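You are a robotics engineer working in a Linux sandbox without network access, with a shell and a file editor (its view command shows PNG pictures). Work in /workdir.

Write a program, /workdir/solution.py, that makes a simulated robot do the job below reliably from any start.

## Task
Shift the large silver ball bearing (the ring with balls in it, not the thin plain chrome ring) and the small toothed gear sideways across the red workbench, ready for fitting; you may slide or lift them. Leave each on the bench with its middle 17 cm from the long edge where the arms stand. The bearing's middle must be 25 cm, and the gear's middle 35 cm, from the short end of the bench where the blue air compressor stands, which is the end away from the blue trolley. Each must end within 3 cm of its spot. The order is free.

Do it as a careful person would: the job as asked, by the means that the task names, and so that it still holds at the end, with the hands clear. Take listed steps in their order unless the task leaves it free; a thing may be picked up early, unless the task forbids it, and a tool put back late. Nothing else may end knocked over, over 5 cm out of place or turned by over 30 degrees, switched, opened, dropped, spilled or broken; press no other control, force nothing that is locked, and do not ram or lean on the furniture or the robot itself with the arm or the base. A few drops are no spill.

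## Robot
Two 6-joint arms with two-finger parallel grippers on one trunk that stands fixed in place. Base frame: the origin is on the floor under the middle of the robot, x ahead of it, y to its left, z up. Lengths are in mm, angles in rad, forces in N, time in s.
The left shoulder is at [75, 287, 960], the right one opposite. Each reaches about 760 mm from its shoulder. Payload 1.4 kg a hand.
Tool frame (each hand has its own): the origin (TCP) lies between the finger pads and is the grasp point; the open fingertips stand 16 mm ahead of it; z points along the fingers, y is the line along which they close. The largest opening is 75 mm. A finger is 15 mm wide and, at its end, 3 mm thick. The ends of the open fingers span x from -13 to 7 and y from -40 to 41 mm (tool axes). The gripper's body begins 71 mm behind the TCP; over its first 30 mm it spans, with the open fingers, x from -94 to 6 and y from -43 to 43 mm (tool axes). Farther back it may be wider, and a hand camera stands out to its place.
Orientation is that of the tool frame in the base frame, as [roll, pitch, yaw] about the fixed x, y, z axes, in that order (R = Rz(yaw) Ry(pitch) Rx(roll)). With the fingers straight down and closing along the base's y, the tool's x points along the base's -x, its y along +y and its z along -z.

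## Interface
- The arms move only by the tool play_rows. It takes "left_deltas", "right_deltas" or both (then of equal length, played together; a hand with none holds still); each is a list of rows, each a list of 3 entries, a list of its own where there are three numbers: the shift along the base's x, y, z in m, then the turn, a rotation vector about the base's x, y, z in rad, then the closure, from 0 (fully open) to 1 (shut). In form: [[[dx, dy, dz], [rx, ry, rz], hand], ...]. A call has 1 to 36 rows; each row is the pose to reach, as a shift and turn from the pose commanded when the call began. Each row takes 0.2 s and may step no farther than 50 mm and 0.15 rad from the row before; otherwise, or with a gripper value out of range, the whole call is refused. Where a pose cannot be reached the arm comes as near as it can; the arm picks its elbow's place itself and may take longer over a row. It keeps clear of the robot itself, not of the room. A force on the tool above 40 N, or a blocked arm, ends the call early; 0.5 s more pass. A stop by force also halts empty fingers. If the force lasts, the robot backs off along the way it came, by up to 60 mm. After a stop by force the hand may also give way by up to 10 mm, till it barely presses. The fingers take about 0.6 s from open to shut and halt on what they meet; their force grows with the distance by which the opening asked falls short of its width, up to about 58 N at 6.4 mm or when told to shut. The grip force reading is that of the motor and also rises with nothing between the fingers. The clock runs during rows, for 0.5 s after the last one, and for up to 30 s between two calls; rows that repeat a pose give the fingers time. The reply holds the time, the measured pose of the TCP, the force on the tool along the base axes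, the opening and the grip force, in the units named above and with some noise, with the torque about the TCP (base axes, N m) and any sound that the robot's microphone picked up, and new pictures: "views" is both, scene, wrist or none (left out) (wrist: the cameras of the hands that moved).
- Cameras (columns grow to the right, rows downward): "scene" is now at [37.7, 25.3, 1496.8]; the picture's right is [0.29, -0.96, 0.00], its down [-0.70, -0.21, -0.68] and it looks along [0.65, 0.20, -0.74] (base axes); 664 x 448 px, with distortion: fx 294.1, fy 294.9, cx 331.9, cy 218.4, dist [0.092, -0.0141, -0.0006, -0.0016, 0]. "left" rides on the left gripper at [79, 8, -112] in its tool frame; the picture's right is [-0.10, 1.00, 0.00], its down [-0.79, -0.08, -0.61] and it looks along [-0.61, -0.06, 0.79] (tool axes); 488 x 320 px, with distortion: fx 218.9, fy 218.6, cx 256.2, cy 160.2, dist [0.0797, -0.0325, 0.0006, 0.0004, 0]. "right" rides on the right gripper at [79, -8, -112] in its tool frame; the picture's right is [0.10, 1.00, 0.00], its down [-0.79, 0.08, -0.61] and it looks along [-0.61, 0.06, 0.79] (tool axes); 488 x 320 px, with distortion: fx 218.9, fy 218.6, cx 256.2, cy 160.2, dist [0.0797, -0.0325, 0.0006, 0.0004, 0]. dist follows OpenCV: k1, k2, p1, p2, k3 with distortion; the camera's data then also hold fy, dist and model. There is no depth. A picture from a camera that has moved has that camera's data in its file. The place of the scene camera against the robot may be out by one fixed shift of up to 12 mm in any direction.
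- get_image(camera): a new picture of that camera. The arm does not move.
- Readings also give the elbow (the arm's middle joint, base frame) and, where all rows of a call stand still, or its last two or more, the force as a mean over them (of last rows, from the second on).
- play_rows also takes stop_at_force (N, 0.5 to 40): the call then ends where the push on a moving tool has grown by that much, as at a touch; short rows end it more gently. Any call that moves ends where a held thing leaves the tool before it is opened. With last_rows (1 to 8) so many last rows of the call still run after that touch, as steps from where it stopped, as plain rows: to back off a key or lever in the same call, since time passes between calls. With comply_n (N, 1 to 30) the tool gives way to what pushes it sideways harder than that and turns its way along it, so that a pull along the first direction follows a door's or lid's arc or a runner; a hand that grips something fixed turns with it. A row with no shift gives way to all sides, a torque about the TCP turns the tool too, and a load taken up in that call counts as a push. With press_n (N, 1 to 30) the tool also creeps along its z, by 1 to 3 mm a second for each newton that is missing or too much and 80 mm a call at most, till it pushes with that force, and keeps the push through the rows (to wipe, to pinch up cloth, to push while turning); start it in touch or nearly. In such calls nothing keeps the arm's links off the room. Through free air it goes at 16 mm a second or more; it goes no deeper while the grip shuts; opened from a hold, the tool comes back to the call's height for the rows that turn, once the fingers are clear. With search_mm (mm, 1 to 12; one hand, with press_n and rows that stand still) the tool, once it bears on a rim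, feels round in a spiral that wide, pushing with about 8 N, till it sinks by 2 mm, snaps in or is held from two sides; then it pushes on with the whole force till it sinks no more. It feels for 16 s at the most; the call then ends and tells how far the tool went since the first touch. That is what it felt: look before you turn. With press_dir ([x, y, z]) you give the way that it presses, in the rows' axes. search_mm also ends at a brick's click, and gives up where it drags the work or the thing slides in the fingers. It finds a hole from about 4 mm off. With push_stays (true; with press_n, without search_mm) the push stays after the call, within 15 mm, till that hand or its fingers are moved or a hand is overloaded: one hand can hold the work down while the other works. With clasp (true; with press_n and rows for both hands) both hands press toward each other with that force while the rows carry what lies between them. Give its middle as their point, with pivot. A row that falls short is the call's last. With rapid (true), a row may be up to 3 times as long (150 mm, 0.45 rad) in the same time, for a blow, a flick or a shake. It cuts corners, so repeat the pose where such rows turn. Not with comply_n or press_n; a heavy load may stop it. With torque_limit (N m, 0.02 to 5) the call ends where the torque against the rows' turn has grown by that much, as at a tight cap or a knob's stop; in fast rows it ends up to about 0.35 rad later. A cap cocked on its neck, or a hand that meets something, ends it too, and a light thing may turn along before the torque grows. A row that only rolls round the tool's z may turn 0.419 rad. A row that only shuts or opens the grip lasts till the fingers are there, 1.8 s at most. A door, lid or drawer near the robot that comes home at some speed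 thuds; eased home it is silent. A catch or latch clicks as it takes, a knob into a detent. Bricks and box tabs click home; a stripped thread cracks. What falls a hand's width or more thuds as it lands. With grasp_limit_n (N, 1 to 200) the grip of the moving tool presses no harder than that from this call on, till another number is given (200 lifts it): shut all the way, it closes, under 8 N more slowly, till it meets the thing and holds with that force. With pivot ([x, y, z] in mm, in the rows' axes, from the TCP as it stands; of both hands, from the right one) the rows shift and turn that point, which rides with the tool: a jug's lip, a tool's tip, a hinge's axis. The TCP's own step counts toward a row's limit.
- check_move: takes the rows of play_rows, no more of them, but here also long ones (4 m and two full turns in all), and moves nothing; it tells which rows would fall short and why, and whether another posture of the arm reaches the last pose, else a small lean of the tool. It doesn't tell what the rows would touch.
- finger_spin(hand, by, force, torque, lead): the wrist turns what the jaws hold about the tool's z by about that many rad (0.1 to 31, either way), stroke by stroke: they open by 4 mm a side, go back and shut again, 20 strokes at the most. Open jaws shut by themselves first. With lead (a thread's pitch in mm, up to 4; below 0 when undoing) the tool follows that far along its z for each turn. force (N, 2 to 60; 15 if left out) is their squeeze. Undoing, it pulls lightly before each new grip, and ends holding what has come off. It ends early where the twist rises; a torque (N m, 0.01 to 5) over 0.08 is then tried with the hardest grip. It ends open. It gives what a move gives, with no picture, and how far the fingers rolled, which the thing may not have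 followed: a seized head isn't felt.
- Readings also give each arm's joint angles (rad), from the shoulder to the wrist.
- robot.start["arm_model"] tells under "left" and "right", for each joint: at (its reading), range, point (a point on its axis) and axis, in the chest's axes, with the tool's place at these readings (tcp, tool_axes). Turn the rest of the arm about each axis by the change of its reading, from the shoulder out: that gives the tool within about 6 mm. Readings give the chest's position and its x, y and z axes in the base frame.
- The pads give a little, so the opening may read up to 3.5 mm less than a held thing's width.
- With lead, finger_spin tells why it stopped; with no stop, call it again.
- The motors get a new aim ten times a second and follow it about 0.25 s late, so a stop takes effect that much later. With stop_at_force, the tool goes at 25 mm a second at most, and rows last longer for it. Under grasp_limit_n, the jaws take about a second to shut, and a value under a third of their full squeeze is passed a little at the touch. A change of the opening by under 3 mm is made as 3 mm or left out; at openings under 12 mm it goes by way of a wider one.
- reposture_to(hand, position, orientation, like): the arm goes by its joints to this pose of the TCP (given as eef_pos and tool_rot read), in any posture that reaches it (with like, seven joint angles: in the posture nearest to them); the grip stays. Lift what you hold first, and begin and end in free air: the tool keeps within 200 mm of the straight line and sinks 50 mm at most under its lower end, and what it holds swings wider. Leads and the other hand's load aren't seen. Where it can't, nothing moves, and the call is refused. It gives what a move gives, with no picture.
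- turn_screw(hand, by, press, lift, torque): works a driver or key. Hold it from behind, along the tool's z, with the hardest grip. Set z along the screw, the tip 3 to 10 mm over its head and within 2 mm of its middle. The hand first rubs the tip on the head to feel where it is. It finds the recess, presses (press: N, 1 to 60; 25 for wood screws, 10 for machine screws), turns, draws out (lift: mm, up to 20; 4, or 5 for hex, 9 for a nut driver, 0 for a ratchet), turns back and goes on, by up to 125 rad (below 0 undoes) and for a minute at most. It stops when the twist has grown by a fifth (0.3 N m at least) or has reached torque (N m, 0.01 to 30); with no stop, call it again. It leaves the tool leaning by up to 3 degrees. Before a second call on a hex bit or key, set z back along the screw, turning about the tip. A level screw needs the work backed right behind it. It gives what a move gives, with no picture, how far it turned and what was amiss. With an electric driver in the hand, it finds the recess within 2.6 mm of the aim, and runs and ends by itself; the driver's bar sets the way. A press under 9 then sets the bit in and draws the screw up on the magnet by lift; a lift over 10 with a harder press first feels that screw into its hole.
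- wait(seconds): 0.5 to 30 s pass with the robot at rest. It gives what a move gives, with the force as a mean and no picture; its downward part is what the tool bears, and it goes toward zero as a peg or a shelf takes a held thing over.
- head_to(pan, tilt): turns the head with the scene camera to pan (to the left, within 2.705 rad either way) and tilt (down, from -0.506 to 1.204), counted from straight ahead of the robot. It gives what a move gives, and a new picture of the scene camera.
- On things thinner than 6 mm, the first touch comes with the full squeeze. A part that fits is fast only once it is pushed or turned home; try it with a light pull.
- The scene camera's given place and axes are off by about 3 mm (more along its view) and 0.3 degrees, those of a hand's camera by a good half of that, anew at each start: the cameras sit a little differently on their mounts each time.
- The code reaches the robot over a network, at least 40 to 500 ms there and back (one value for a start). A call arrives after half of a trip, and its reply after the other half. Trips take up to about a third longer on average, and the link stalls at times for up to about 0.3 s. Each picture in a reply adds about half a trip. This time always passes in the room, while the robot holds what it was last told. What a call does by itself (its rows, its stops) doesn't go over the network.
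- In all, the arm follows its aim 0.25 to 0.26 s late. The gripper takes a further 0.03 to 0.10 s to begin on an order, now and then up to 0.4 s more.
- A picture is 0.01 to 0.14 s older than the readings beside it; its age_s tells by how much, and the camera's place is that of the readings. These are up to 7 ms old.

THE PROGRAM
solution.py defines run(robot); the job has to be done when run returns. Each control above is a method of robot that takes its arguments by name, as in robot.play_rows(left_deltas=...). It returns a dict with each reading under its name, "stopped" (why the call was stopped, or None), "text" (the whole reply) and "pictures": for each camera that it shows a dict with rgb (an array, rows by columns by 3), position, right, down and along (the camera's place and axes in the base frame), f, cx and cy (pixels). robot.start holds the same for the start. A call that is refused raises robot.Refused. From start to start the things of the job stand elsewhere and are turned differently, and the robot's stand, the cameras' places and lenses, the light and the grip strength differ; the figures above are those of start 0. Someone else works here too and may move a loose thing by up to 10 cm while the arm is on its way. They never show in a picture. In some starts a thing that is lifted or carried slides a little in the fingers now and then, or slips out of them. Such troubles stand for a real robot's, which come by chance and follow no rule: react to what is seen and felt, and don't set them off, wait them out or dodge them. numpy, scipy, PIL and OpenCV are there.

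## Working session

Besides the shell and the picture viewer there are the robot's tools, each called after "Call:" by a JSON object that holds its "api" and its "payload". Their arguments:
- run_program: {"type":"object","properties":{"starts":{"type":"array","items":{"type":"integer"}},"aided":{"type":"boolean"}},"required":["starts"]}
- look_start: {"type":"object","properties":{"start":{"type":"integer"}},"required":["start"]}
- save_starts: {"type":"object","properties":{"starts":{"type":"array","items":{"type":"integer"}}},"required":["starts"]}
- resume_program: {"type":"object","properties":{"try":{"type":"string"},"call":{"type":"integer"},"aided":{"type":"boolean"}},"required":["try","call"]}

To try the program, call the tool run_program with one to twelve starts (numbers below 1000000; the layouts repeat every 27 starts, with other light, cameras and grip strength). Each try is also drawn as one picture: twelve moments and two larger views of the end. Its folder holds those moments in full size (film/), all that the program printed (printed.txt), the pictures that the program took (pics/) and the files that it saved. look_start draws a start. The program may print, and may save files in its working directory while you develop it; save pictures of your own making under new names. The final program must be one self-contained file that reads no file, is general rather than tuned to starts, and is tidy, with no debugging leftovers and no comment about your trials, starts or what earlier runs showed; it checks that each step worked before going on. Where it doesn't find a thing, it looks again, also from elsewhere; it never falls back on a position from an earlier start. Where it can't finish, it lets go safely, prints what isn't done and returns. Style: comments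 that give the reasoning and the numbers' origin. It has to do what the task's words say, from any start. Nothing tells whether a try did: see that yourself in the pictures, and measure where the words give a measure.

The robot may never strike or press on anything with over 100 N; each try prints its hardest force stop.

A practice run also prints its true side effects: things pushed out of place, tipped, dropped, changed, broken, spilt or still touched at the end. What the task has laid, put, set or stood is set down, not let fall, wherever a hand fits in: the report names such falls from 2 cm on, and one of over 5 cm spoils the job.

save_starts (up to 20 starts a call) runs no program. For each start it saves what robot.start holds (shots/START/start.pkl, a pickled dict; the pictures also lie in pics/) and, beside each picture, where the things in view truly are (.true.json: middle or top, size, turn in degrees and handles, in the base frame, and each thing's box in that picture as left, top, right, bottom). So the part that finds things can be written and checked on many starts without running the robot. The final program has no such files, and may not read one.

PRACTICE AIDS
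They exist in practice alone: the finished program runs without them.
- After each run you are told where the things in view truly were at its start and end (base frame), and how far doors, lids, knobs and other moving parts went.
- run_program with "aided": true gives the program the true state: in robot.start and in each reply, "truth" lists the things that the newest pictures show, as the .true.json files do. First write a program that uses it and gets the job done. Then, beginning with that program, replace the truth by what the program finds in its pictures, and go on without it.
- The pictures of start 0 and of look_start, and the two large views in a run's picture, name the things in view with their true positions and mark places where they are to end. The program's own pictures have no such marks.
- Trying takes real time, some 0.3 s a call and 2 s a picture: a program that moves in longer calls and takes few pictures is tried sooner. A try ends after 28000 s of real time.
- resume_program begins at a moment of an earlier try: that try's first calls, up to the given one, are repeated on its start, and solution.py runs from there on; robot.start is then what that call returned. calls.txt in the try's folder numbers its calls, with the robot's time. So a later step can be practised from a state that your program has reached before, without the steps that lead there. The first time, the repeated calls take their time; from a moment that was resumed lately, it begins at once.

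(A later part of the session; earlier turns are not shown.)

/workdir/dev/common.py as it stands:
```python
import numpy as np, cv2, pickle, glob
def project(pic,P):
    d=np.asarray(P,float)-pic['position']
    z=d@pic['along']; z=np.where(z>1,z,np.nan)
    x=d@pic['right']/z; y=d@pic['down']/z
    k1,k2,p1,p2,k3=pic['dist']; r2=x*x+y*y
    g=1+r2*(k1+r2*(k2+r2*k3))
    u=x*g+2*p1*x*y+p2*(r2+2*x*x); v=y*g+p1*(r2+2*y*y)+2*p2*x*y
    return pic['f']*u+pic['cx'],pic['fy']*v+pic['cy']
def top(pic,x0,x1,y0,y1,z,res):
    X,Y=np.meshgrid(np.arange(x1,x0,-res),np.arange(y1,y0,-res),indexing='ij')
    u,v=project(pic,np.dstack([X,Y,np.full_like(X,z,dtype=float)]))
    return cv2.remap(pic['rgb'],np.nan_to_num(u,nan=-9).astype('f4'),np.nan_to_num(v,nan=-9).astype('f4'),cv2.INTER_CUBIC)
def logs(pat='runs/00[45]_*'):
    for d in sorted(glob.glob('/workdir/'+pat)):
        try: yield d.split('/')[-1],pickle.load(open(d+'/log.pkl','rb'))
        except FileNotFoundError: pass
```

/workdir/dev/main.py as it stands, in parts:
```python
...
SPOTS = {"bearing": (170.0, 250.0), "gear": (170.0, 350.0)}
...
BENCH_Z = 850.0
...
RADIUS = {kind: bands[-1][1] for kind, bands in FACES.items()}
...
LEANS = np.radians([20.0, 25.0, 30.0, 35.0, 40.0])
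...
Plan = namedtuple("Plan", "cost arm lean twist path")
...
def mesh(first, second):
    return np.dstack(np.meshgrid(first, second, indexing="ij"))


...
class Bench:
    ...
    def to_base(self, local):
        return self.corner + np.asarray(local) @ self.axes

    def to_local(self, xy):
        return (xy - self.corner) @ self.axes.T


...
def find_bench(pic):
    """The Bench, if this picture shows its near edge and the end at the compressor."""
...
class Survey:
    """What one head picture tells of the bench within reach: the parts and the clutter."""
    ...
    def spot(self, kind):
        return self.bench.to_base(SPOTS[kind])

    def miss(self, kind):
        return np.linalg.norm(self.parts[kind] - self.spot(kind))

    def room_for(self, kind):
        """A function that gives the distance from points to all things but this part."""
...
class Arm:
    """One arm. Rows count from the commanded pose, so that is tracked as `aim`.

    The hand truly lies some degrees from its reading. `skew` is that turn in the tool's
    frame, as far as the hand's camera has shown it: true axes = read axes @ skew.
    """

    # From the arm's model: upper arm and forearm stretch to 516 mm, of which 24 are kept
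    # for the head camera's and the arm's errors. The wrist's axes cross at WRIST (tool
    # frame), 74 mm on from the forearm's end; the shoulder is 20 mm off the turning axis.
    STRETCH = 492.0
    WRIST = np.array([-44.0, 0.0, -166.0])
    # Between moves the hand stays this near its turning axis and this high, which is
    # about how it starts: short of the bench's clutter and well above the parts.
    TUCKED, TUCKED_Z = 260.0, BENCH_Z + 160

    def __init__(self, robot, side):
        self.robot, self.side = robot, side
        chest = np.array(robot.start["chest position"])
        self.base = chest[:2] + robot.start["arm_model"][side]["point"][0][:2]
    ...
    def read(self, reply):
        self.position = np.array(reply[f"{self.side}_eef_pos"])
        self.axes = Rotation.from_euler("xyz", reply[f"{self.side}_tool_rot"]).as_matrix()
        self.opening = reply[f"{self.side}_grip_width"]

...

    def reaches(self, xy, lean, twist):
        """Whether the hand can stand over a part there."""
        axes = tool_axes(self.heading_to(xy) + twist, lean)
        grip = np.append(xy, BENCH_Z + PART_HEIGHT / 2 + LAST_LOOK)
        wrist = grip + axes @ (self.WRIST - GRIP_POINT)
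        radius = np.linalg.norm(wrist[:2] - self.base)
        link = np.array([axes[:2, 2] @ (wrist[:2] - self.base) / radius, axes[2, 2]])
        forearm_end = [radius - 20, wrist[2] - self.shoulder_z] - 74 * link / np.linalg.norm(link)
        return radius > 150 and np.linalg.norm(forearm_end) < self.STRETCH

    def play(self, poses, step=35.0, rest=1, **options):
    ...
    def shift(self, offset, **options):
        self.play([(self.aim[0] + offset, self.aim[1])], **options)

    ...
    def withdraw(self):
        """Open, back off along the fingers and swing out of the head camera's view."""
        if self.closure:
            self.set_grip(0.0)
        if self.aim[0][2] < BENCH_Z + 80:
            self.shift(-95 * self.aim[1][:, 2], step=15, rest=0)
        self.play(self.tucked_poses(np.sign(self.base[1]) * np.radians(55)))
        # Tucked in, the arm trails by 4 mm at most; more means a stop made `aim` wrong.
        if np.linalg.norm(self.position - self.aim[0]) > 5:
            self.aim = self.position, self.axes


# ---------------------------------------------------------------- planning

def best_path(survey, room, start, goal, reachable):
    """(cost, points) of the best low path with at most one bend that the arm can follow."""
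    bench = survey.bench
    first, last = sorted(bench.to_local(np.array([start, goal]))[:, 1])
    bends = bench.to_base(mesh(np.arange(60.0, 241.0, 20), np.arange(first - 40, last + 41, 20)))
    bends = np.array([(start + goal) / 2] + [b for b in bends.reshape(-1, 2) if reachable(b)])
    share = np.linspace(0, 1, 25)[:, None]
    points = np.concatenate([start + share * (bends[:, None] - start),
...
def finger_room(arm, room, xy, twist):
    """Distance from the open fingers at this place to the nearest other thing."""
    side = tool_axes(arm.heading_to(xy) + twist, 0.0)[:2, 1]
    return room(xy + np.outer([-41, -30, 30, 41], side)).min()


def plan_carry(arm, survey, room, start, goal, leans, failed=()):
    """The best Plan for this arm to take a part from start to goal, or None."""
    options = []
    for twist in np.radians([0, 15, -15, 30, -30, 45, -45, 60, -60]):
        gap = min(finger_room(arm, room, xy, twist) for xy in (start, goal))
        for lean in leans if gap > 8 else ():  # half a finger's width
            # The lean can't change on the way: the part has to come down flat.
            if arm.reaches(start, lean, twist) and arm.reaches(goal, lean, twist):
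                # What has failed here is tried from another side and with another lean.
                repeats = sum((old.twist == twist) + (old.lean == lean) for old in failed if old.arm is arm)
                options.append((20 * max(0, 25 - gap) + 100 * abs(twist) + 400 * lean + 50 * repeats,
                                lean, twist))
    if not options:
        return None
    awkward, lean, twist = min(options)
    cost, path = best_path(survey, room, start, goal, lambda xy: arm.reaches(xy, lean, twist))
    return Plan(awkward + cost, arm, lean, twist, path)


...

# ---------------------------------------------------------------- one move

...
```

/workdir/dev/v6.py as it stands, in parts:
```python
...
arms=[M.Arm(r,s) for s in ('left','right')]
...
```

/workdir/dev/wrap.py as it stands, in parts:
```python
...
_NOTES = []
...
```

```bash
cd /workdir/dev && cat > v9.py <<'EOF'
import pickle,numpy as np,sys,glob
sys.path.insert(0,'/workdir/dev')
import main as M
from scipy.spatial.transform import Rotation as Ro
rows=[]
for d in sorted(glob.glob('/workdir/runs/00[789]_*')+glob.glob('/workdir/runs/010_*')):
    st,log=pickle.load(open(d+'/rec.pkl','rb'))
    class R: start=st
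    A={s:M.Arm(R,s) for s in('left','right')}
    for i,(n,k,o) in enumerate(log):
        if n!='play_rows': continue
        s='left' if 'left_deltas' in k else 'right'; a=A[s]; r=k[s+'_deltas'][-1]
        p=a.aim[0]+np.array(r[0])*1000; ax=Ro.from_rotvec(r[1]).as_matrix()@a.aim[1]
        a.read(o); a.aim=(p,ax)
        w=p+ax@a.WRIST; rad=np.linalg.norm(w[:2]-a.base)
        link=np.array([ax[:2,2]@(w[:2]-a.base)/rad,ax[2,2]])
        spare=516-np.linalg.norm([rad-20,w[2]-a.shoulder_z]-74*link/np.linalg.norm(link))
        e=a.position-p
        oor='out of reach' in o['text']
        if 'start1001' in d and 101<=i+1<=127: print(i+1,round(spare),e.round(1),o[s+'_joint angles'][1:5],oor)
        if p[2]>880 and not oor: rows.append((spare,*e))
        if oor or (p[2]>1000 and np.linalg.norm(e)>5): a.aim=(a.position,a.axes)
rows=np.array(rows)
for lo,hi in ((-20,5),(5,10),(10,15),(15,20),(20,25),(25,30),(30,40),(40,50),(50,80),(80,150)):
    m=(rows[:,0]>=lo)&(rows[:,0]<hi)
    if m.any(): print(lo,hi,m.sum(),'ez',rows[m,3].min().round(1),rows[m,3].max().round(1),'exy',np.hypot(rows[m,1],rows[m,2]).max().round(1))
EOF
python v9.py
```

```text
102 28 [3.9 0.3 4. ] [0.759, 0.0, 0.873, 1.154] False
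104 7 [0.9 1.9 3.5] [0.997, 0.0, 0.621, 1.164] False
106 -5 [ 22.3 -19.1  -4.5] [0.998, 0.0, 0.298, 1.379] True
107 135 [-25.5  17.3  -3.2] [0.07, 0.0, 1.637, 1.37] False
109 28 [5.  1.4 3.2] [0.757, 0.0, 0.878, 1.148] False
111 7 [3.3 1.8 2.7] [1.035, 0.0, 0.557, 1.199] False
113 1 [6.1 1.3 8.6] [1.141, 0.0, 0.328, 1.302] False
114 11 [ 4.9  0.6 -5.5] [1.086, 0.0, 0.606, 1.108] False
115 12 [ 7.8 -2.2  5. ] [1.063, 0.0, 0.628, 1.079] False
116 13 [ 7.8 -1.9  8.5] [1.054, 0.0, 0.648, 1.066] False
117 14 [ 8.  -1.6 12.2] [1.051, 0.0, 0.656, 1.061] False
119 4 [ 6.5 -0.3 11.3] [1.101, 0.0, 0.424, 1.239] False
120 7 [  2.8   2.8 -14.7] [1.117, 0.0, 0.482, 1.229] False
122 11 [ 5.3  2.1 -4.8] [1.045, 0.0, 0.585, 1.176] False
123 21 [3.3 3.3 6.6] [0.99, 0.0, 0.771, 1.037] False
124 22 [ 3.1  3.6 10.4] [0.976, 0.0, 0.799, 1.016] False
126 22 [ 5.3  1.7 10.1] [0.976, 0.0, 0.801, 1.004] False
127 12 [5.6 2.  2.7] [1.012, 0.0, 0.641, 1.138] False
-20 5 2 ez 8.6 11.3 exy 6.5
5 10 8 ez -14.7 4.1 exy 4.0
10 15 11 ez -4.8 4.6 exy 5.9
15 20 10 ez 0.6 5.9 exy 4.2
20 25 33 ez -13.0 5.5 exy 3.6
25 30 50 ez -9.4 6.9 exy 5.2
30 40 97 ez -13.0 6.3 exy 4.9
40 50 84 ez -12.2 8.2 exy 5.4
50 80 264 ez -15.3 4.7 exy 6.0
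80 150 695 ez -12.5 7.0 exy 30.9
```

```bash
cd /workdir/dev && cp main.py main_v2.py && python - <<'EOF'
s=open('main.py').read()
def rep(a,b):
    global s
    assert s.count(a)==1,a
    s=s.replace(a,b)
rep('''    # From the arm's model: upper arm and forearm stretch to 516 mm, of which 24 are kept
    # for the head camera's and the arm's errors. The wrist's axes cross at WRIST (tool
    # frame), 74 mm on from the forearm's end; the shoulder is 20 mm off the turning axis.
    STRETCH = 492.0
''','''    # From the arm's model: how far upper arm and forearm stretch, and where the wrist's
    # axes cross (tool frame). That is 74 mm on from the forearm's end; the shoulder
    # stands 20 mm off the axis that the arm turns about.
    STRETCH = 516.0
''')
rep('''    def reaches(self, xy, lean, twist):
        """Whether the hand can stand over a part there."""''','''    def spare_reach(self, xy, lean, twist):
        """What is left of the arm's stretch with the hand over a part there."""''')
rep('''        return radius > 150 and np.linalg.norm(forearm_end) < self.STRETCH
''','''        folded = radius < 150  # the wrist would run into the arm's own foot
        return 0.0 if folded else self.STRETCH - np.linalg.norm(forearm_end)
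''')
rep('''        if self.aim[0][2] < BENCH_Z + 80:
            self.shift(-95 * self.aim[1][:, 2], step=15, rest=0)
''','''        rise, fingers = BENCH_Z + 100 - self.aim[0][2], self.aim[1][:, 2]
        if rise > 20:
            self.shift(rise * fingers / fingers[2], step=15, rest=0)
''')
a=s.index('def plan_carry('); b=s.index('# ---------------------------------------------------------------- one move')
s=s[:a]+'''def plan_carry(arm, survey, room, start, goal, failed=()):
    """The best Plan for this arm to take a part from start to goal, or None."""
    options = []
    for twist in TWISTS:
        gap = min(finger_room(arm, room, xy, twist) for xy in (start, goal))
        for lean in LEANS:  # one lean all the way: the part has to come down flat
            spare = min(arm.spare_reach(xy, lean, twist) for xy in (start, goal))
            if gap < 8 or spare < MIN_SPARE:  # 8 mm is half a finger's width
                continue
            # Head and hand may differ by 30 mm, so that much more room and reach is
            # wanted. A steep lean flattens the hand camera's view. What has failed
            # here is tried from another side and with another lean.
            repeats = sum((old.twist == twist) + (old.lean == lean)
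                          for old in failed if old.arm is arm)
            awkward = (20 * max(0, 25 - gap) + max(0, MIN_SPARE + 35 - spare) ** 2 / 3
                       + 3000 * (lean - LEANS[0]) ** 2 + 100 * abs(twist) + 50 * repeats)
            options.append((awkward, lean, twist))
    if not options:
        return None
    awkward, lean, twist = min(options)
    cost, path = best_path(survey, room, start, goal,
                           lambda xy: arm.spare_reach(xy, lean, twist) > MIN_SPARE + 10)
    return Plan(awkward + cost, arm, lean, twist, path)


def plan_move(arms, survey, kind, failed):
    """The next move of this part: to its spot, or to where the other hand can take it on."""
    start, goal, room = survey.parts[kind], survey.spot(kind), survey.room_for(kind)
    if room(goal) < RADIUS[kind] + 5:
        return None
    plans = [plan_carry(arm, survey, room, start, goal, failed) for arm in arms]
    # Both arms reach best near the robot's middle plane, not deep into the bench.
    middle = survey.bench.to_local(np.zeros(2))[1]
    places = survey.bench.to_base(mesh([80.0, 120.0, 160.0], middle + np.arange(-80.0, 81.0, 40)))
    for place in places.reshape(-1, 2):
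        if room(place) < 60 or np.linalg.norm(place - start) < 30:
            continue
        for giver, taker in (arms, arms[::-1]):
            first = plan_carry(giver, survey, room, start, place, failed)
            second = first and plan_carry(taker, survey, room, place, goal)
            if second:
                plans.append(first._replace(cost=first.cost + second.cost + RELAY_COST))
    return min(filter(None, plans), key=lambda plan: plan.cost, default=None)


'''+s[b:]
rep('''# ---------------------------------------------------------------- planning

''','''# ---------------------------------------------------------------- planning

# Costs count in mm of free path; they only have to rank the choices sensibly.
RELAY_COST = 200.0  # for gripping and setting down once more
MIN_SPARE = 15.0    # nearer to full stretch the soft arm sways by a part's height
TWISTS = np.radians([0, 15, -15, 30, -30, 45, -45, 60, -60])  # hand against arm, seen from above


''')
open('main.py','w').write(s)
EOF
cat v6.py
```

```text
from common import logs
import main as M, numpy as np, time, pickle, json
class R: pass
r=R(); r.start=pickle.load(open('../shots/0/start.pkl','rb'))
arms=[M.Arm(r,s) for s in ('left','right')]
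for n,L in logs('runs/005*'):
    o=[o for tag,o in L if tag=='head'][2]; pic=o['pictures']['scene']
    s=M.Survey(pic,M.find_bench(pic)); print(n)
    for k in M.SPOTS:
        for i in range(3):
            if s.miss(k)<1: break
            t=time.time(); p=M.plan_move(arms,s,k,[])
            if p is None: print(' none'); break
            print(' ',k,p.arm.side,round(np.degrees(p.lean)),round(np.degrees(p.twist)),np.round(p.path).tolist(),f'{time.time()-t:.1f}s')
            s.clutter[np.linalg.norm(s.grid-s.parts[k],axis=2)<36]=False
            s.parts[k]=p.path[-1]
```

```bash
cd /workdir/dev && cat > v10.py <<'EOF'
import main as M, numpy as np, time, pickle, glob
seen=set()
for d in sorted(glob.glob('/workdir/runs/00[789]_*')+glob.glob('/workdir/runs/010_*')):
    lay=int(d.split('start')[1])%27
    if lay in seen: continue
    seen.add(lay)
    st,log=pickle.load(open(d+'/rec.pkl','rb'))
    class R: start=st
    arms=[M.Arm(R,s) for s in ('left','right')]
    pic=[o for n,k,o in log if n=='head_to'][0]['pictures']['scene']
    s=M.Survey(pic,M.find_bench(pic)); out=[]; t=time.time()
    for k in M.SPOTS:
        for i in range(4):
            if s.miss(k)<1: break
            p=M.plan_move(arms,s,k,[])
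            if p is None: out.append('NONE'); break
            sp=min(p.arm.spare_reach(x,p.lean,p.twist) for x in p.path)
            out.append(f'{k[0]}{p.arm.side[0].upper()}{round(np.degrees(p.lean))}/{round(np.degrees(p.twist))} s{sp:.0f}>{p.path[-1][0]:.0f},{p.path[-1][1]:.0f}')
            s.clutter[np.linalg.norm(s.grid-s.parts[k],axis=2)<36]=False
            s.parts[k]=p.path[-1]
    print(lay,' | '.join(out),f'{time.time()-t:.1f}s')
EOF
python v10.py
```

```text
0 bR20/0 s63>440,-0 | bL20/0 s63>450,247 | gR20/0 s63>440,-0 | gL20/0 s63>450,147 2.1s
16 bL30/0 s31>450,241 | gR20/0 s64>439,-1 | gL20/0 s62>450,141 1.6s
3 bR25/0 s62>470,0 | bL25/0 s48>560,146 | gR25/0 s51>470,-80 | gL30/0 s34>560,46 1.8s
1 bR20/0 s53>454,-2 | bL20/0 s51>465,208 | gR20/0 s45>454,-2 | gL20/0 s51>465,108 1.9s
2 bR20/0 s63>443,-4 | bL20/0 s59>455,246 | gR20/0 s63>443,-4 | gL20/0 s59>454,146 2.0s
4 bR20/0 s60>445,-2 | bL20/0 s58>456,258 | gR20/0 s60>445,-2 | gL20/0 s58>456,158 1.9s
6 bR20/0 s54>452,-0 | bL20/0 s54>502,151 | gR35/0 s53>502,51 1.3s
7 bR20/0 s54>453,-1 | bL20/0 s53>503,200 | gR20/0 s54>453,-1 | gL20/0 s53>503,100 2.0s
8 bR20/0 s61>444,-2 | bL20/0 s59>454,155 | gR25/0 s41>454,55 1.4s
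11 bR20/0 s68>461,-38 | bL25/0 s47>550,161 | gR30/0 s37>501,2 | gL30/0 s49>550,61 1.8s
12 bR20/0 s98>423,-42 | bL20/0 s49>514,151 | gR35/0 s44>514,51 1.4s
15 bR20/0 s110>406,-40 | bL20/0 s62>456,147 | gR25/0 s45>456,47 1.4s
18 bR20/0 s54>453,-1 | bL20/0 s53>463,243 | gL30/0 s35>463,143 1.6s
13 bL30/0 s42>456,196 | gR30/0 s35>455,96 1.0s
14 bR20/0 s73>427,-2 | bL20/0 s71>518,200 | gR20/0 s92>427,-42 | gL20/0 s46>518,100 1.9s
17 bR20/0 s53>454,-1 | bL20/0 s52>504,194 | gR20/0 s53>454,-1 | gL20/0 s52>504,94 1.9s
19 bR20/0 s54>453,-1 | bL20/0 s53>503,190 | gR20/0 s54>453,-1 | gL20/0 s53>503,90 2.1s
20 bR20/0 s87>405,1 | bL20/0 s88>454,253 | gR20/0 s58>445,2 | gL20/0 s60>454,153 2.1s
21 bL25/0 s46>456,252 | gR20/0 s110>406,-40 | gL20/0 s62>456,152 1.6s
22 bR20/0 s60>445,-2 | bL20/0 s58>456,241 | gR20/0 s60>445,-2 | gL20/0 s58>456,141 2.2s
5 bR20/0 s63>440,-0 | bL20/0 s63>450,248 | gR20/0 s63>440,-0 | gL20/0 s63>450,148 2.1s
25 bR20/0 s105>411,-39 | bL20/0 s59>460,262 | gR20/0 s54>451,2 | gL20/0 s55>460,162 2.2s
24 bR20/0 s48>460,-1 | bL20/0 s48>510,205 | gR25/0 s46>460,39 | gL20/0 s57>510,105 1.9s
9 bR20/0 s54>452,-0 | bL20/0 s54>462,246 | gR20/0 s54>452,-0 | gL20/0 s54>462,146 2.0s
10 bR20/0 s58>446,-0 | bL20/0 s58>456,238 | gR20/0 s58>446,-0 | gL20/0 s58>456,138 2.1s
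23 bR20/0 s46>461,2 | bL20/0 s48>510,195 | gR20/0 s46>461,2 | gL20/0 s48>510,95 1.9s
```

```bash
cd /workdir && cat dev/main.py dev/wrap.py > solution.py; python -c "print([n%27 for n in (2004,2010,2014,2011,2016,2009)])"
```

```text
[6, 12, 16, 13, 18, 11]
```

Call:
{"api": "run_program", "payload": {"starts": [2004,2010,2014,2011,2016]}}

```text
start 2004: the program ran to its end; ended at 118 s after 57 calls; force stops 0; side effects: none; picture: runs/011_start2004/film.png
truly, at the start (base frame, mm): large ball bearing middle [378.0, -254.0, 857.0], turned -68.0 degrees; red workbench top [705.0, -375.0, 850.0], turned 90.0 degrees; small gearbox gear middle [452.0, -341.0, 857.0], turned 178.0 degrees; chrome collar middle [660.0, -130.0, 860.0], turned 90.0 degrees; degreaser spray trigger middle [670.0, -27.0, 1075.0], turned to -0.0 degrees (shut 0.0, open 20.0); degreaser spray middle [670.0, 10.0, 985.0], turned 90.0 degrees; measuring jug middle [680.0, 160.0, 922.0], turned -70.0 degrees
truly, at the end (base frame, mm): large ball bearing middle [500.0, 145.0, 857.0], turned -23.0 degrees; red workbench top [705.0, -375.0, 850.0], turned 90.0 degrees; small gearbox gear middle [513.0, 49.0, 857.0], turned -136.0 degrees; air valve middle [612.0, -651.0, 976.0], turned to 0.0 degrees (shut 0.0, open 90.0)
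truly, parts that move: degreaser spray trigger turns from 0 (shut) to 20 (open) degrees: -0 at the start, -0 to -0 on the way, -0 at the end; air valve turns from 0 (shut) to 90 (open) degrees: 0 at the start, 0 to 0 on the way, 0 at the end
Done: the bearing lies 11 mm from its spot.
Done: the gear lies 5 mm from its spot.

start 2010: the program ran to its end; ended at 119 s after 57 calls; force stops 0; side effects: none; picture: runs/011_start2010/film.png
truly, at the start (base frame, mm): large ball bearing middle [432.0, -346.0, 857.0], turned 107.0 degrees; red workbench top [705.0, -375.0, 850.0], turned 90.0 degrees; small gearbox gear middle [555.0, -357.0, 857.0], turned -161.0 degrees; lid middle [670.0, 320.0, 1065.0], turned 90.0 degrees; motor oil bottle middle [670.0, 320.0, 961.0], turned 90.0 degrees; chrome collar middle [660.0, -130.0, 860.0], turned 90.0 degrees; measuring jug middle [680.0, 160.0, 922.0], turned -70.0 degrees; degreaser spray trigger middle [670.0, -26.0, 1075.0], turned to -0.0 degrees (shut 0.0, open 20.0)
truly, at the end (base frame, mm): large ball bearing middle [505.0, 142.0, 857.0], turned 171.0 degrees; red workbench top [705.0, -375.0, 850.0], turned 90.0 degrees; small gearbox gear middle [513.0, 41.0, 857.0], turned -115.0 degrees; air valve middle [612.0, -651.0, 976.0], turned to 0.0 degrees (shut 0.0, open 90.0)
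truly, parts that move: degreaser spray trigger turns from 0 (shut) to 20 (open) degrees: -0 at the start, -0 to -0 on the way, -0 at the end; air valve turns from 0 (shut) to 90 (open) degrees: 0 at the start, 0 to 0 on the way, 0 at the end
Done: the bearing lies 9 mm from its spot.
Done: the gear lies 10 mm from its spot.

start 2014: the program ran to its end; ended at 125 s after 60 calls; force stops 0; side effects: none; picture: runs/011_start2014/film.png
truly, at the start (base frame, mm): large ball bearing middle [313.0, -193.0, 857.0], turned 128.0 degrees; red workbench top [655.0, -275.0, 850.0], turned 90.0 degrees; small gearbox gear middle [473.0, -246.0, 857.0], turned 77.0 degrees; air valve middle [562.0, -551.0, 976.0], turned to 0.0 degrees (shut 0.0, open 90.0); degreaser spray trigger middle [620.0, 74.0, 1075.0], turned to -0.0 degrees (shut 0.0, open 20.0); degreaser spray middle [620.0, 110.0, 985.0], turned 90.0 degrees; chrome collar middle [610.0, -30.0, 860.0], turned 90.0 degrees; measuring jug middle [630.0, 260.0, 922.0], turned -70.0 degrees
truly, at the end (base frame, mm): large ball bearing middle [465.0, 248.0, 857.0], turned -177.0 degrees; red workbench top [655.0, -275.0, 850.0], turned 90.0 degrees; small gearbox gear middle [459.0, 147.0, 857.0], turned 125.0 degrees; air valve middle [562.0, -551.0, 976.0], turned to 0.0 degrees (shut 0.0, open 90.0); lid middle [620.0, 420.0, 1065.0], turned 90.0 degrees; motor oil bottle middle [620.0, 420.0, 961.0], turned 90.0 degrees
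truly, parts that move: air valve turns from 0 (shut) to 90 (open) degrees: 0 at the start, 0 to 0 on the way, 0 at the end; degreaser spray trigger turns from 0 (shut) to 20 (open) degrees: -0 at the start, -0 to -0 on the way, -0 at the end
Done: the bearing lies 6 mm from its spot.
Done: the gear lies 2 mm from its spot.

start 2011: the program ran to its end; ended at 111 s after 57 calls; force stops 0; side effects: none; picture: runs/011_start2011/film.png
truly, at the start (base frame, mm): large ball bearing middle [350.0, -176.0, 857.0], turned 6.0 degrees; red workbench top [655.0, -325.0, 850.0], turned 90.0 degrees; small gearbox gear middle [448.0, -204.0, 857.0], turned -150.0 degrees; air valve middle [562.0, -601.0, 976.0], turned to 0.0 degrees (shut 0.0, open 90.0); degreaser spray trigger middle [620.0, 24.0, 1075.0], turned to -0.0 degrees (shut 0.0, open 20.0); degreaser spray middle [620.0, 60.0, 985.0], turned 90.0 degrees; measuring jug middle [630.0, 210.0, 922.0], turned -70.0 degrees; chrome collar middle [610.0, -80.0, 860.0], turned 90.0 degrees
truly, at the end (base frame, mm): large ball bearing middle [458.0, 187.0, 857.0], turned 42.0 degrees; red workbench top [655.0, -325.0, 850.0], turned 90.0 degrees; small gearbox gear middle [458.0, 91.0, 857.0], turned -116.0 degrees; air valve middle [562.0, -601.0, 976.0], turned to 0.0 degrees (shut 0.0, open 90.0); lid middle [620.0, 370.0, 1065.0], turned 90.0 degrees; motor oil bottle middle [620.0, 370.0, 961.0], turned 90.0 degrees
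truly, parts that move: air valve turns from 0 (shut) to 90 (open) degrees: 0 at the start, 0 to 0 on the way, 0 at the end; degreaser spray trigger turns from 0 (shut) to 20 (open) degrees: -0 at the start, -0 to -0 on the way, -0 at the end
Done: the bearing lies 10 mm from its spot.
Done: the gear lies 5 mm from its spot.

start 2016: the program ran to its end; ended at 119 s after 57 calls; force stops 0; side effects: none; picture: runs/011_start2016/film.png
truly, at the start (base frame, mm): large ball bearing middle [472.0, -149.0, 857.0], turned -79.0 degrees; red workbench top [655.0, -275.0, 850.0], turned 90.0 degrees; small gearbox gear middle [395.0, -150.0, 857.0], turned 114.0 degrees; degreaser spray middle [620.0, 110.0, 985.0], turned 90.0 degrees; degreaser spray trigger middle [620.0, 74.0, 1075.0], turned to -0.0 degrees (shut 0.0, open 20.0); measuring jug middle [630.0, 260.0, 922.0], turned -70.0 degrees; chrome collar middle [610.0, -30.0, 860.0], turned 90.0 degrees; lid middle [620.0, 420.0, 1065.0], turned 90.0 degrees; motor oil bottle middle [620.0, 420.0, 961.0], turned 90.0 degrees
truly, at the end (base frame, mm): large ball bearing middle [454.0, 242.0, 857.0], turned -32.0 degrees; red workbench top [655.0, -275.0, 850.0], turned 90.0 degrees; small gearbox gear middle [458.0, 138.0, 857.0], turned 147.0 degrees; air valve middle [562.0, -551.0, 976.0], turned to 0.0 degrees (shut 0.0, open 90.0); lid middle [620.0, 420.0, 1065.0], turned 90.0 degrees; motor oil bottle middle [620.0, 420.0, 961.0], turned 90.0 degrees
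truly, parts that move: degreaser spray trigger turns from 0 (shut) to 20 (open) degrees: -0 at the start, -0 to -0 on the way, -0 at the end; air valve turns from 0 (shut) to 90 (open) degrees: 0 at the start, 0 to 0 on the way, 0 at the end
Done: the bearing lies 9 mm from its spot.
Done: the gear lies 11 mm from its spot.
```

```bash
cd /workdir && python dev/summ.py 011; grep -A22 "PLAN gear" runs/011_start2010/notes.txt | cut -c1-140; cat dev/main.py dev/wrap.py > solution.py; echo "LEANS = np.radians([40.0])" >> solution.py
```

```text
011_start2004 minmatch 0.88 none 0 Fz 10 Fxy 9 ['B right/20/0', 'B left/20/0', 'G right/35/0']
011_start2010 minmatch 0.84 none 0 Fz 7 Fxy 9 ['B right/20/0', 'B left/20/0', 'G right/30/0']
011_start2011 minmatch 0.78 none 0 Fz 8 Fxy 13 ['B left/30/0', 'G right/20/0', 'G left/20/0']
011_start2014 minmatch 0.76 none 0 Fz 6 Fxy 8 ['B left/30/0', 'G right/20/0', 'G left/20/0']
011_start2016 minmatch 0.88 none 0 Fz 6 Fxy 9 ['B right/20/0', 'B left/20/0', 'G left/30/0']
PLAN gear right lean 30 twist 0 [[541.0, -360.0], [525.0, -333.0], [497.0, 47.0]]
   #39 t83.9 r n14 d[283.0, 159.0, -65.0] p[488.5, -355.4, 947.5] F[-4.5, -0.3, -0.4] w74.9 g0.0  
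  sight 0.96 top [560.4, -352.5, 864.9] skew [-1.3, -0.1, 0.7] rel [68.5, 3.2, -76.6] tip 79.3
   #41 t86.3 r n6 d[64.0, 2.0, -53.0] p[553.3, -352.8, 895.1] F[-5.3, 0.4, -0.6] w74.9 g0.1  
  sight 0.93 top [559.0, -355.3, 864.5] skew [-1.2, 0.4, 0.7] rel [2.2, -2.2, -24.5] tip 27.3
   #43 t87.8 r n1 d[-1.0, -3.0, 0.0] p[553.5, -354.0, 895.5] F[-0.5, 0.0, 0.5] w74.9 g0.0  
   #44 t90.1 r n8 d[0.0, 0.0, -34.0] p[556.9, -354.6, 868.6] F[-0.6, 0.4, 4.6] w74.9 g0.1  
  sight 0.92 top [560.1, -357.3, 863.9] skew [-0.9, 1.1, 0.5] rel [-0.3, -2.3, 1.4] tip 1.3
   #46 t94.0 r n6 d[0.0, 0.0, 0.0] p[558.0, -354.6, 868.6] F[-2.9, 0.5, 2.9] w40.7 g25.7  
   #47 t95.7 r n5 d[0.0, 0.0, 31.0] p[553.2, -354.7, 880.5] F[-2.3, -0.2, -1.9] w40.7 g25.6  
   #48 t97.0 r n3 d[-15.0, 24.0, 1.0] p[538.1, -331.4, 881.7] F[5.0, -0.7, -0.6] w40.7 g25.9  
   #49 t99.2 r n6 d[-7.0, 94.0, 1.0] p[531.6, -236.0, 884.5] F[-1.4, -1.0, -1.1] w40.7 g25.8  
   #50 t101.2 r n6 d[-7.0, 94.0, -1.0] p[525.4, -143.4, 891.4] F[-5.7, -1.8, -1.7] w40.7 g25.6  
   #51 t103.2 r n6 d[-7.0, 94.0, -4.0] p[519.1, -48.7, 888.2] F[-5.8, -4.1, -1.6] w40.7 g25.8  
   #52 t105.1 r n6 d[-7.0, 95.0, -3.0] p[513.2, 43.9, 885.4] F[-6.2, -6.0, -1.7] w40.7 g25.8  
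   #53 t107.0 r n6 d[0.0, 0.0, -23.0] p[515.4, 46.1, 871.3] F[0.8, 0.3, 2.8] w40.7 g25.3  
   #54 t109.6 r n6 d[0.0, 0.0, 0.0] p[516.7, 44.8, 872.1] F[2.8, 1.0, 0.8] w74.7 g0.0  
   #55 t111.9 r n8 d[-42.0, -31.0, 91.0] p[475.0, 16.6, 945.0] F[3.6, 2.5, 0.1] w74.7 g0.1  
   #56 t117.3 r n23 d[-262.0, -529.0, 60.0] p[207.9, -512.5, 1010.3] F[-1.4, 1.7, -1.4] w74.7 g0.1  
SURVEY corner [329.0, 398.0] bearing [493.0, 139.0] miss 9 gear [502.0, 37.0] miss 10
cpu 4.6
```

Call:
{"api": "run_program", "payload": {"starts": [2009,2001,297025]}}

```text
start 2009: the program ran to its end; ended at 128 s after 59 calls; force stops 0; side effects: none; picture: runs/012_start2009/film.png
truly, at the start (base frame, mm): large ball bearing middle [478.0, -350.0, 857.0], turned -45.0 degrees; red workbench top [755.0, -375.0, 850.0], turned 90.0 degrees; small gearbox gear middle [622.0, -380.0, 857.0], turned -119.0 degrees
truly, at the end (base frame, mm): large ball bearing middle [559.0, 138.0, 857.0], turned 12.0 degrees; red workbench top [755.0, -375.0, 850.0], turned 90.0 degrees; small gearbox gear middle [569.0, 29.0, 857.0], turned -77.0 degrees
truly, parts that move: air valve turns from 0 (shut) to 90 (open) degrees: 0 at the start, 0 to 0 on the way, 0 at the end; degreaser spray trigger turns from 0 (shut) to 20 (open) degrees: -0 at the start, -0 to -0 on the way, -0 at the end
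Done: the bearing lies 7 mm from its spot.
Done: the gear lies 15 mm from its spot.

start 2001: the program ran to its end; ended at 122 s after 58 calls; force stops 0; side effects: none; picture: runs/012_start2001/film.png
truly, at the start (base frame, mm): large ball bearing middle [508.0, -389.0, 857.0], turned -92.0 degrees; red workbench top [755.0, -375.0, 850.0], turned 90.0 degrees; small gearbox gear middle [576.0, -341.0, 857.0], turned 162.0 degrees
truly, at the end (base frame, mm): large ball bearing middle [560.0, 141.0, 857.0], turned -33.0 degrees; red workbench top [755.0, -375.0, 850.0], turned 90.0 degrees; small gearbox gear middle [565.0, 37.0, 857.0], turned -158.0 degrees
truly, parts that move: air valve turns from 0 (shut) to 90 (open) degrees: 0 at the start, 0 to 0 on the way, 0 at the end; degreaser spray trigger turns from 0 (shut) to 20 (open) degrees: -0 at the start, -0 to -0 on the way, -0 at the end
Done: the bearing lies 8 mm from its spot.
Done: the gear lies 13 mm from its spot.

start 297025: the program ran to its end; ended at 137 s after 67 calls; force stops 0; side effects: none; picture: runs/012_start297025/film.png
truly, at the start (base frame, mm): large ball bearing middle [389.0, -200.0, 857.0], turned 108.0 degrees; small gearbox gear middle [491.0, -280.0, 857.0], turned -92.0 degrees; chrome collar middle [610.0, -30.0, 860.0], turned 90.0 degrees; degreaser spray trigger middle [620.0, 74.0, 1075.0], turned to -0.0 degrees (shut 0.0, open 20.0); degreaser spray middle [620.0, 110.0, 985.0], turned 90.0 degrees; white rag middle [690.0, -169.0, 850.0], its own corners [[751.0, -212.0, 851.0], [727.0, -132.0, 850.0], [648.0, -135.0, 850.0], [630.0, -190.0, 850.0]], 100% lying open; measuring jug middle [630.0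, 260.0, 922.0], turned -70.0 degrees
truly, at the end (base frame, mm): large ball bearing middle [460.0, 251.0, 857.0], turned 162.0 degrees; red workbench top [655.0, -275.0, 850.0], turned 90.0 degrees; small gearbox gear middle [454.0, 139.0, 857.0], turned -44.0 degrees; air valve middle [562.0, -551.0, 976.0], turned to 0.0 degrees (shut 0.0, open 90.0); lid middle [620.0, 420.0, 1065.0], turned 90.0 degrees; motor oil bottle middle [620.0, 420.0, 961.0], turned 90.0 degrees
truly, parts that move: degreaser spray trigger turns from 0 (shut) to 20 (open) degrees: -0 at the start, -0 to -0 on the way, -0 at the end; air valve turns from 0 (shut) to 90 (open) degrees: 0 at the start, 0 to 0 on the way, 0 at the end
Looking again: the bearing isn't where the head saw it
Done: the bearing lies 2 mm from its spot.
Done: the gear lies 13 mm from its spot.
```

```bash
cd /workdir && python dev/summ.py 012; grep -h "sight\|PLAN" runs/012_start297025/notes.txt | cut -c1-140
```

```text
012_start2001 minmatch 0.72 none 0 Fz 6 Fxy 12 ['B right/40/0', 'B left/40/0', 'G right/40/0']
012_start2009 minmatch 0.79 none 2 Fz 7 Fxy 9 ['B right/40/0', 'B left/40/0', 'G right/40/0']
012_start297025 minmatch 0.73 none 3 Fz 6 Fxy 8 ['B left/40/0', 'B left/40/0', 'B left/40/0', 'G right/40/0']
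   > Looking again: the bearing isn't where the head saw it
PLAN bearing left lean 40 twist 0 [[392.0, -192.0], [426.0, 35.0], [460.0, 262.0]]
  sight 0.86 top [405.4, -185.2, 852.4] skew [0.3, -5.4, -0.2] rel [49.3, -40.6, -81.2] tip 83.9
  sight NONE
PLAN bearing left lean 40 twist 0 [[393.0, -192.0], [426.0, 35.0], [460.0, 262.0]]
  sight 0.83 top [404.6, -184.1, 854.7] skew [0.2, -6.1, -0.1] rel [50.4, -41.0, -77.8] tip 80.5
  sight 0.73 top [404.4, -184.9, 854.2] skew [-0.1, -5.5, 0.1] rel [3.5, -2.4, -25.2] tip 27.9
  sight NONE
PLAN bearing left lean 40 twist 0 [[474.0, 276.0], [467.0, 269.0], [460.0, 262.0]]
  sight 0.86 top [477.4, 266.8, 848.2] skew [0.2, -6.3, -0.1] rel [59.4, -12.0, -82.5] tip 85.2
  sight 0.73 top [479.6, 265.9, 847.6] skew [0.3, -6.4, -0.2] rel [7.0, -2.1, -20.4] tip 23.1
  sight NONE
PLAN gear right lean 40 twist 0 [[496.0, -273.0], [472.0, -198.0], [460.0, 162.0]]
  sight 0.95 top [499.0, -276.3, 863.1] skew [0.3, 0.5, -0.3] rel [60.1, 2.0, -73.7] tip 76.3
  sight 0.92 top [499.0, -281.1, 864.2] skew [0.0, 0.7, -0.0] rel [4.7, -4.8, -19.7] tip 22.3
  sight 0.88 top [500.1, -281.4, 864.2] skew [-0.1, 1.3, 0.1] rel [-0.5, -1.0, 1.5] tip 1.1
```

```bash
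cd /workdir/dev && cat > ends.py <<'EOF'
T={'007_start0':((460,242),(458,136),(460,250)),'007_start16':((464,250),(461,146),(460,250)),'007_start3':((551,143),(560,40),(560,150)),
'008_start28':((452,200),(459,99),(460,200)),'008_start29':((454,237),(453,138),(460,250)),'008_start31':((457,239),(457,142),(460,250)),
'008_start33':((507,137),(506,38),(510,150)),'008_start34':((506,194),(509,96),(510,200)),'008_start35':((460,145),(462,35),(460,150)),
'008_start38':((553,149),(557,46),(560,150)),'008_start39':((507,141),(505,45),(510,150)),'008_start45':((460,238),(458,136),(460,250)),
'008_start42':((454,143),(468,41),(460,150)),'009_start27005':((461,248),(460,147),(460,250)),'009_start54009':((455,243),(456,143),(460,250)),
'009_start81010':((457,246),(460,147),(460,250)),'009_start108013':((456,193),(459,90),(460,200)),'009_start135014':((513,199),(512,101),(510,200)),
'009_start162017':((507,191),(505,90),(510,200)),'009_start189019':((507,193),(512,91),(510,200)),'009_start216020':((457,243),(461,146),(460,250)),
'009_start243021':((452,241),(455,144),(460,250)),'009_start270022':((457,243),(459,143),(460,250)),'009_start297025':((462,265),(458,155),(460,250)),
'009_start324024':((508,193),(509,95),(510,200)),'011_start2004':((500,145),(513,49),(510,150)),'011_start2010':((505,142),(513,41),(510,150)),
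'011_start2014':((465,248),(459,147),(460,250)),'011_start2011':((458,187),(458,91),(460,200)),'011_start2016':((454,242),(458,138),(460,250)),
'012_start2009':((559,138),(569,29),(560,150)),'012_start2001':((560,141),(565,37),(560,150))}
EOF
cat > v11.py <<'EOF'
import main as M, numpy as np, pickle
from ends import T
E=[]
for n,(b,g,goal) in T.items():
    st,log=pickle.load(open(f'/workdir/runs/{n}/rec.pkl','rb'))
    pic=[o for m,k,o in log if m=='head_to'][-1]['pictures']['scene']
    B=M.find_bench(pic); s=M.Survey(pic,B)
    corner=np.array(goal)+[-170,250]
    e=[B.to_local(s.parts[k])-[p[0]-corner[0],corner[1]-p[1]] for k,p in (('bearing',b),('gear',g))]
    E.append(np.ravel(e)); print(n,np.ravel(e).round(1),'corner',(B.corner-corner).round(1),'ang',np.degrees(np.arctan2(B.axes[0,1],B.axes[0,0])).round(2))
E=np.array(E); print(E.mean(0).round(1),E.std(0).round(1))
EOF
python v11.py
```

```text
007_start0 [-1.9 -3.1 -1.4 -5.2] corner [-9.8 -2.2] ang -0.03
007_start16 [-1.  -2.   0.1 -3. ] corner [-9.  -8.2] ang -0.2
007_start3 [ 0.6  0.7  1.6 -0.4] corner [-0.2 -4.1] ang 0.01
008_start28 [2.5 1.8 3.1 2.5] corner [6. 9.] ang -0.16
008_start29 [-1.   0.1  0.4 -1.8] corner [-3.2 -2.6] ang -0.45
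008_start31 [-0.4 -1.1 -0.2 -1.5] corner [-2.7  8.1] ang -0.22
008_start33 [-1.9 -3.5 -0.3 -5. ] corner [-8.   0.8] ang -0.0
008_start34 [1.7 1.1 2.7 0.2] corner [-6.1  0.2] ang -0.15
008_start35 [-0.6 -2.   0.3 -3. ] corner [-5.1  5.8] ang -0.21
008_start38 [ 0.5  0.3  1.7 -0.2] corner [-10.9  10.7] ang 0.21
008_start39 [ 0.  -2.1  0.4 -2.7] corner [5.3 1.8] ang -0.24
008_start45 [-2.4 -3.9 -0.8 -6.2] corner [ 3.  -6.6] ang -0.06
008_start42 [ 0.2 -0.   0.8 -0.8] corner [-4.  -2.9] ang -0.0
009_start27005 [-0.8 -0.7  0.1 -2.3] corner [-10.   -2.1] ang -0.0
009_start54009 [-0.1 -1.6  1.  -2.3] corner [ 2.  -4.1] ang -0.04
009_start81010 [ 0.  -1.6  1.2 -3.2] corner [ -4.  -12.5] ang -0.0
009_start108013 [-0.1 -1.3  0.3 -2.4] corner [-3.6 -3. ] ang -0.2
009_start135014 [-0.3 -0.   1.   0.1] corner [9.1 0.3] ang -0.21
009_start162017 [-2.  -2.2 -1.3 -4.2] corner [-5.2 -5.4] ang -0.14
009_start189019 [-1.  -2.1  0.3 -2.4] corner [-6.1 -9.7] ang -0.16
009_start216020 [-0.4 -2.5  0.5 -3.2] corner [-6.8  1.6] ang 0.2
009_start243021 [0.6 0.9 1.4 0.5] corner [-4.   2.2] ang -0.0
009_start270022 [-1.7 -2.3 -0.6 -3.3] corner [-2.5 -7.9] ang -0.25
009_start297025 [2.3 1.9 3.6 1.3] corner [-0.8 11.3] ang 0.21
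009_start324024 [-2.1 -1.7 -0.7 -2.3] corner [0.1 5.7] ang -0.07
011_start2004 [1.1 0.9 1.7 0.3] corner [-0.8  9.4] ang 0.22
011_start2010 [0.4 0.  1.9 0.3] corner [-10.5  -2.2] ang -0.35
011_start2014 [ 0.6 -0.2  1.9 -0.9] corner [-8.4 -9.8] ang 0.23
011_start2011 [-1.5 -3.2  0.  -4.9] corner [-2.1 -0.4] ang 0.15
011_start2016 [ 0.6 -0.2  0.8 -1.3] corner [-6.  -2.6] ang -0.0
012_start2009 [-3.3 -5.9 -2.7 -7.6] corner [-7.6 -1.7] ang 0.18
012_start2001 [-0.6 -1.   1.3 -1.7] corner [0.5 5.2] ang 0.22
[-0.4 -1.1  0.6 -2.1] [1.3 1.7 1.3 2.2]
```

```bash
cd /workdir && sed -i 's/+ 3000 \* (lean - LEANS\[0\]) \*\* 2/+ 5000 * (lean - LEANS[0]) ** 2/' dev/main.py && grep -n "5000" dev/main.py && cat > dev/pre.py <<'EOF'


# ---- dev: put the parts somewhere awkward first
_inner = _run
def _run(robot):
    real = dict(SPOTS)
    pan = robot.start['head pan, tilt'][0]
    cases = {0.293: ((305, 690), (295, 595)), 0.037: ((150, 700), (150, 758)), 0.175: ((14, 700), (290, 830)), 0.199: ((150, 700), (204, 700))}
    b, g = cases[min(cases, key=lambda p: abs(p - pan))]
    print('PRE', pan, b, g)
    SPOTS.update(bearing=b, gear=g)
    made = []
    A = Arm
    def arm(robot, side):
        for a in made:
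            if a.side == side: return a
        made.append(A(robot, side)); return made[-1]
    globals()['Arm'] = arm
    _inner(robot)
    SPOTS.update(real); _NOTES.append('==== REAL')
    _inner(robot)
EOF
cat dev/main.py dev/wrap.py dev/pre.py > solution.py; python -c "print([n%27 for n in (2997,2999,3001,3002)])"
```

```text
502:                       + 5000 * (lean - LEANS[0]) ** 2 + 100 * abs(twist) + 50 * repeats)
[0, 2, 4, 5]
```

Call:
{"api": "run_program", "payload": {"starts": [2997,2999,3001,3002]}}

```text
start 2997: the program ran to its end; ended at 198 s after 96 calls; force stops 0; side effects: none; picture: runs/013_start2997/film.png
truly, at the start (base frame, mm): large ball bearing middle [456.0, -146.0, 857.0], turned 167.0 degrees; red workbench top [655.0, -275.0, 850.0], turned 90.0 degrees; small gearbox gear middle [536.0, -259.0, 857.0], turned -155.0 degrees; degreaser spray trigger middle [620.0, 74.0, 1075.0], turned to -0.0 degrees (shut 0.0, open 20.0); degreaser spray middle [620.0, 110.0, 985.0], turned 90.0 degrees; chrome collar middle [610.0, -30.0, 860.0], turned 90.0 degrees; measuring jug middle [630.0, 260.0, 922.0], turned -70.0 degrees
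truly, at the end (base frame, mm): large ball bearing middle [451.0, 236.0, 857.0], turned -145.0 degrees; red workbench top [655.0, -275.0, 850.0], turned 90.0 degrees; small gearbox gear middle [454.0, 142.0, 857.0], turned -108.0 degrees; air valve middle [562.0, -551.0, 976.0], turned to 0.0 degrees (shut 0.0, open 90.0); lid middle [620.0, 420.0, 1065.0], turned 90.0 degrees; motor oil bottle middle [620.0, 420.0, 961.0], turned 90.0 degrees
truly, parts that move: degreaser spray trigger turns from 0 (shut) to 20 (open) degrees: -0 at the start, -0 to -0 on the way, -0 at the end; air valve turns from 0 (shut) to 90 (open) degrees: 0 at the start, 0 to 0 on the way, 0 at the end
PRE 0.339 (305, 690) (295, 595)
Not done: the bearing lies 147 mm from its spot.
Done: the gear lies 4 mm from its spot.
Done: the bearing lies 14 mm from its spot.
Done: the gear lies 6 mm from its spot.

start 2999: the program ran to its end; ended at 230 s after 129 calls; force stops 0; side effects: none; picture: runs/013_start2999/film.png
truly, at the start (base frame, mm): large ball bearing middle [422.0, -260.0, 857.0], turned 2.0 degrees; red workbench top [655.0, -275.0, 850.0], turned 90.0 degrees; small gearbox gear middle [463.0, -349.0, 857.0], turned 54.0 degrees; air valve middle [562.0, -551.0, 976.0], turned to 0.0 degrees (shut 0.0, open 90.0); degreaser spray middle [620.0, 110.0, 985.0], turned 90.0 degrees; chrome collar middle [610.0, -30.0, 860.0], turned 90.0 degrees; measuring jug middle [630.0, 260.0, 922.0], turned -70.0 degrees
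truly, at the end (base frame, mm): large ball bearing middle [456.0, 240.0, 857.0], turned 63.0 degrees; red workbench top [655.0, -275.0, 850.0], turned 90.0 degrees; small gearbox gear middle [454.0, 133.0, 857.0], turned 114.0 degrees; air valve middle [562.0, -551.0, 976.0], turned to 0.0 degrees (shut 0.0, open 90.0); motor oil bottle middle [620.0, 420.0, 961.0], turned 90.0 degrees; lid middle [620.0, 420.0, 1065.0], turned 90.0 degrees
truly, parts that move: air valve turns from 0 (shut) to 90 (open) degrees: 0 at the start, 0 to 0 on the way, 0 at the end; degreaser spray trigger turns from 0 (shut) to 20 (open) degrees: -0 at the start, -0 to -0 on the way, -0 at the end
PRE 0.223 (150, 700) (204, 700)
Done: the bearing lies 6 mm from its spot.
Done: the gear lies 7 mm from its spot.
Done: the bearing lies 8 mm from its spot.
Done: the gear lies 13 mm from its spot.

start 3001: the program ran to its end; ended at 228 s after 116 calls; force stops 0; side effects: none; picture: runs/013_start3001/film.png
truly, at the start (base frame, mm): large ball bearing middle [446.0, -252.0, 857.0], turned -84.0 degrees; red workbench top [655.0, -275.0, 850.0], turned 90.0 degrees; small gearbox gear middle [532.0, -223.0, 857.0], turned -107.0 degrees; air valve middle [562.0, -551.0, 976.0], turned to 0.0 degrees (shut 0.0, open 90.0); degreaser spray trigger middle [620.0, 73.0, 1075.0], turned to -0.0 degrees (shut 0.0, open 20.0); degreaser spray middle [620.0, 110.0, 985.0], turned 90.0 degrees; chrome collar middle [610.0, -30.0, 860.0], turned 90.0 degrees; measuring jug middle [630.0, 260.0, 922.0], turned -70.0 degrees
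truly, at the end (base frame, mm): large ball bearing middle [458.0, 243.0, 857.0], turned -14.0 degrees; red workbench top [655.0, -275.0, 850.0], turned 90.0 degrees; small gearbox gear middle [459.0, 142.0, 857.0], turned -65.0 degrees; air valve middle [562.0, -551.0, 976.0], turned to 0.0 degrees (shut 0.0, open 90.0); lid middle [620.0, 420.0, 1065.0], turned 90.0 degrees; motor oil bottle middle [620.0, 420.0, 961.0], turned 90.0 degrees
truly, parts that move: air valve turns from 0 (shut) to 90 (open) degrees: 0 at the start, 0 to 0 on the way, 0 at the end; degreaser spray trigger turns from 0 (shut) to 20 (open) degrees: -0 at the start, -0 to -0 on the way, -0 at the end
PRE 0.182 (14, 700) (290, 830)
Done: the bearing lies 8 mm from its spot.
Done: the gear lies 10 mm from its spot.
Done: the bearing lies 5 mm from its spot.
Done: the gear lies 6 mm from its spot.

start 3002: the program ran to its end; ended at 180 s after 100 calls; force stops 0; side effects: none; picture: runs/013_start3002/film.png
truly, at the start (base frame, mm): large ball bearing middle [453.0, -216.0, 857.0], turned 113.0 degrees; red workbench top [655.0, -275.0, 850.0], turned 90.0 degrees; small gearbox gear middle [479.0, -348.0, 857.0], turned -108.0 degrees; air valve middle [562.0, -551.0, 976.0], turned to 0.0 degrees (shut 0.0, open 90.0); degreaser spray trigger middle [620.0, 74.0, 1075.0], turned to -0.0 degrees (shut 0.0, open 20.0); degreaser spray middle [620.0, 110.0, 985.0], turned 90.0 degrees; chrome collar middle [610.0, -30.0, 860.0], turned 90.0 degrees; measuring jug middle [630.0, 260.0, 922.0], turned -70.0 degrees
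truly, at the end (base frame, mm): large ball bearing middle [466.0, 256.0, 857.0], turned -177.0 degrees; red workbench top [655.0, -275.0, 850.0], turned 90.0 degrees; small gearbox gear middle [459.0, 158.0, 857.0], turned -49.0 degrees; air valve middle [562.0, -551.0, 976.0], turned to 0.0 degrees (shut 0.0, open 90.0); lid middle [620.0, 420.0, 1065.0], turned 90.0 degrees; motor oil bottle middle [620.0, 420.0, 961.0], turned 90.0 degrees
truly, parts that move: air valve turns from 0 (shut) to 90 (open) degrees: 0 at the start, 0 to 0 on the way, 0 at the end; degreaser spray trigger turns from 0 (shut) to 20 (open) degrees: -0 at the start, -0 to -0 on the way, -0 at the end
PRE 0.113 (14, 700) (290, 830)
Done: the bearing lies 2 mm from its spot.
Done: the gear lies 4 mm from its spot.
Done: the bearing lies 8 mm from its spot.
Done: the gear lies 5 mm from its spot.
```

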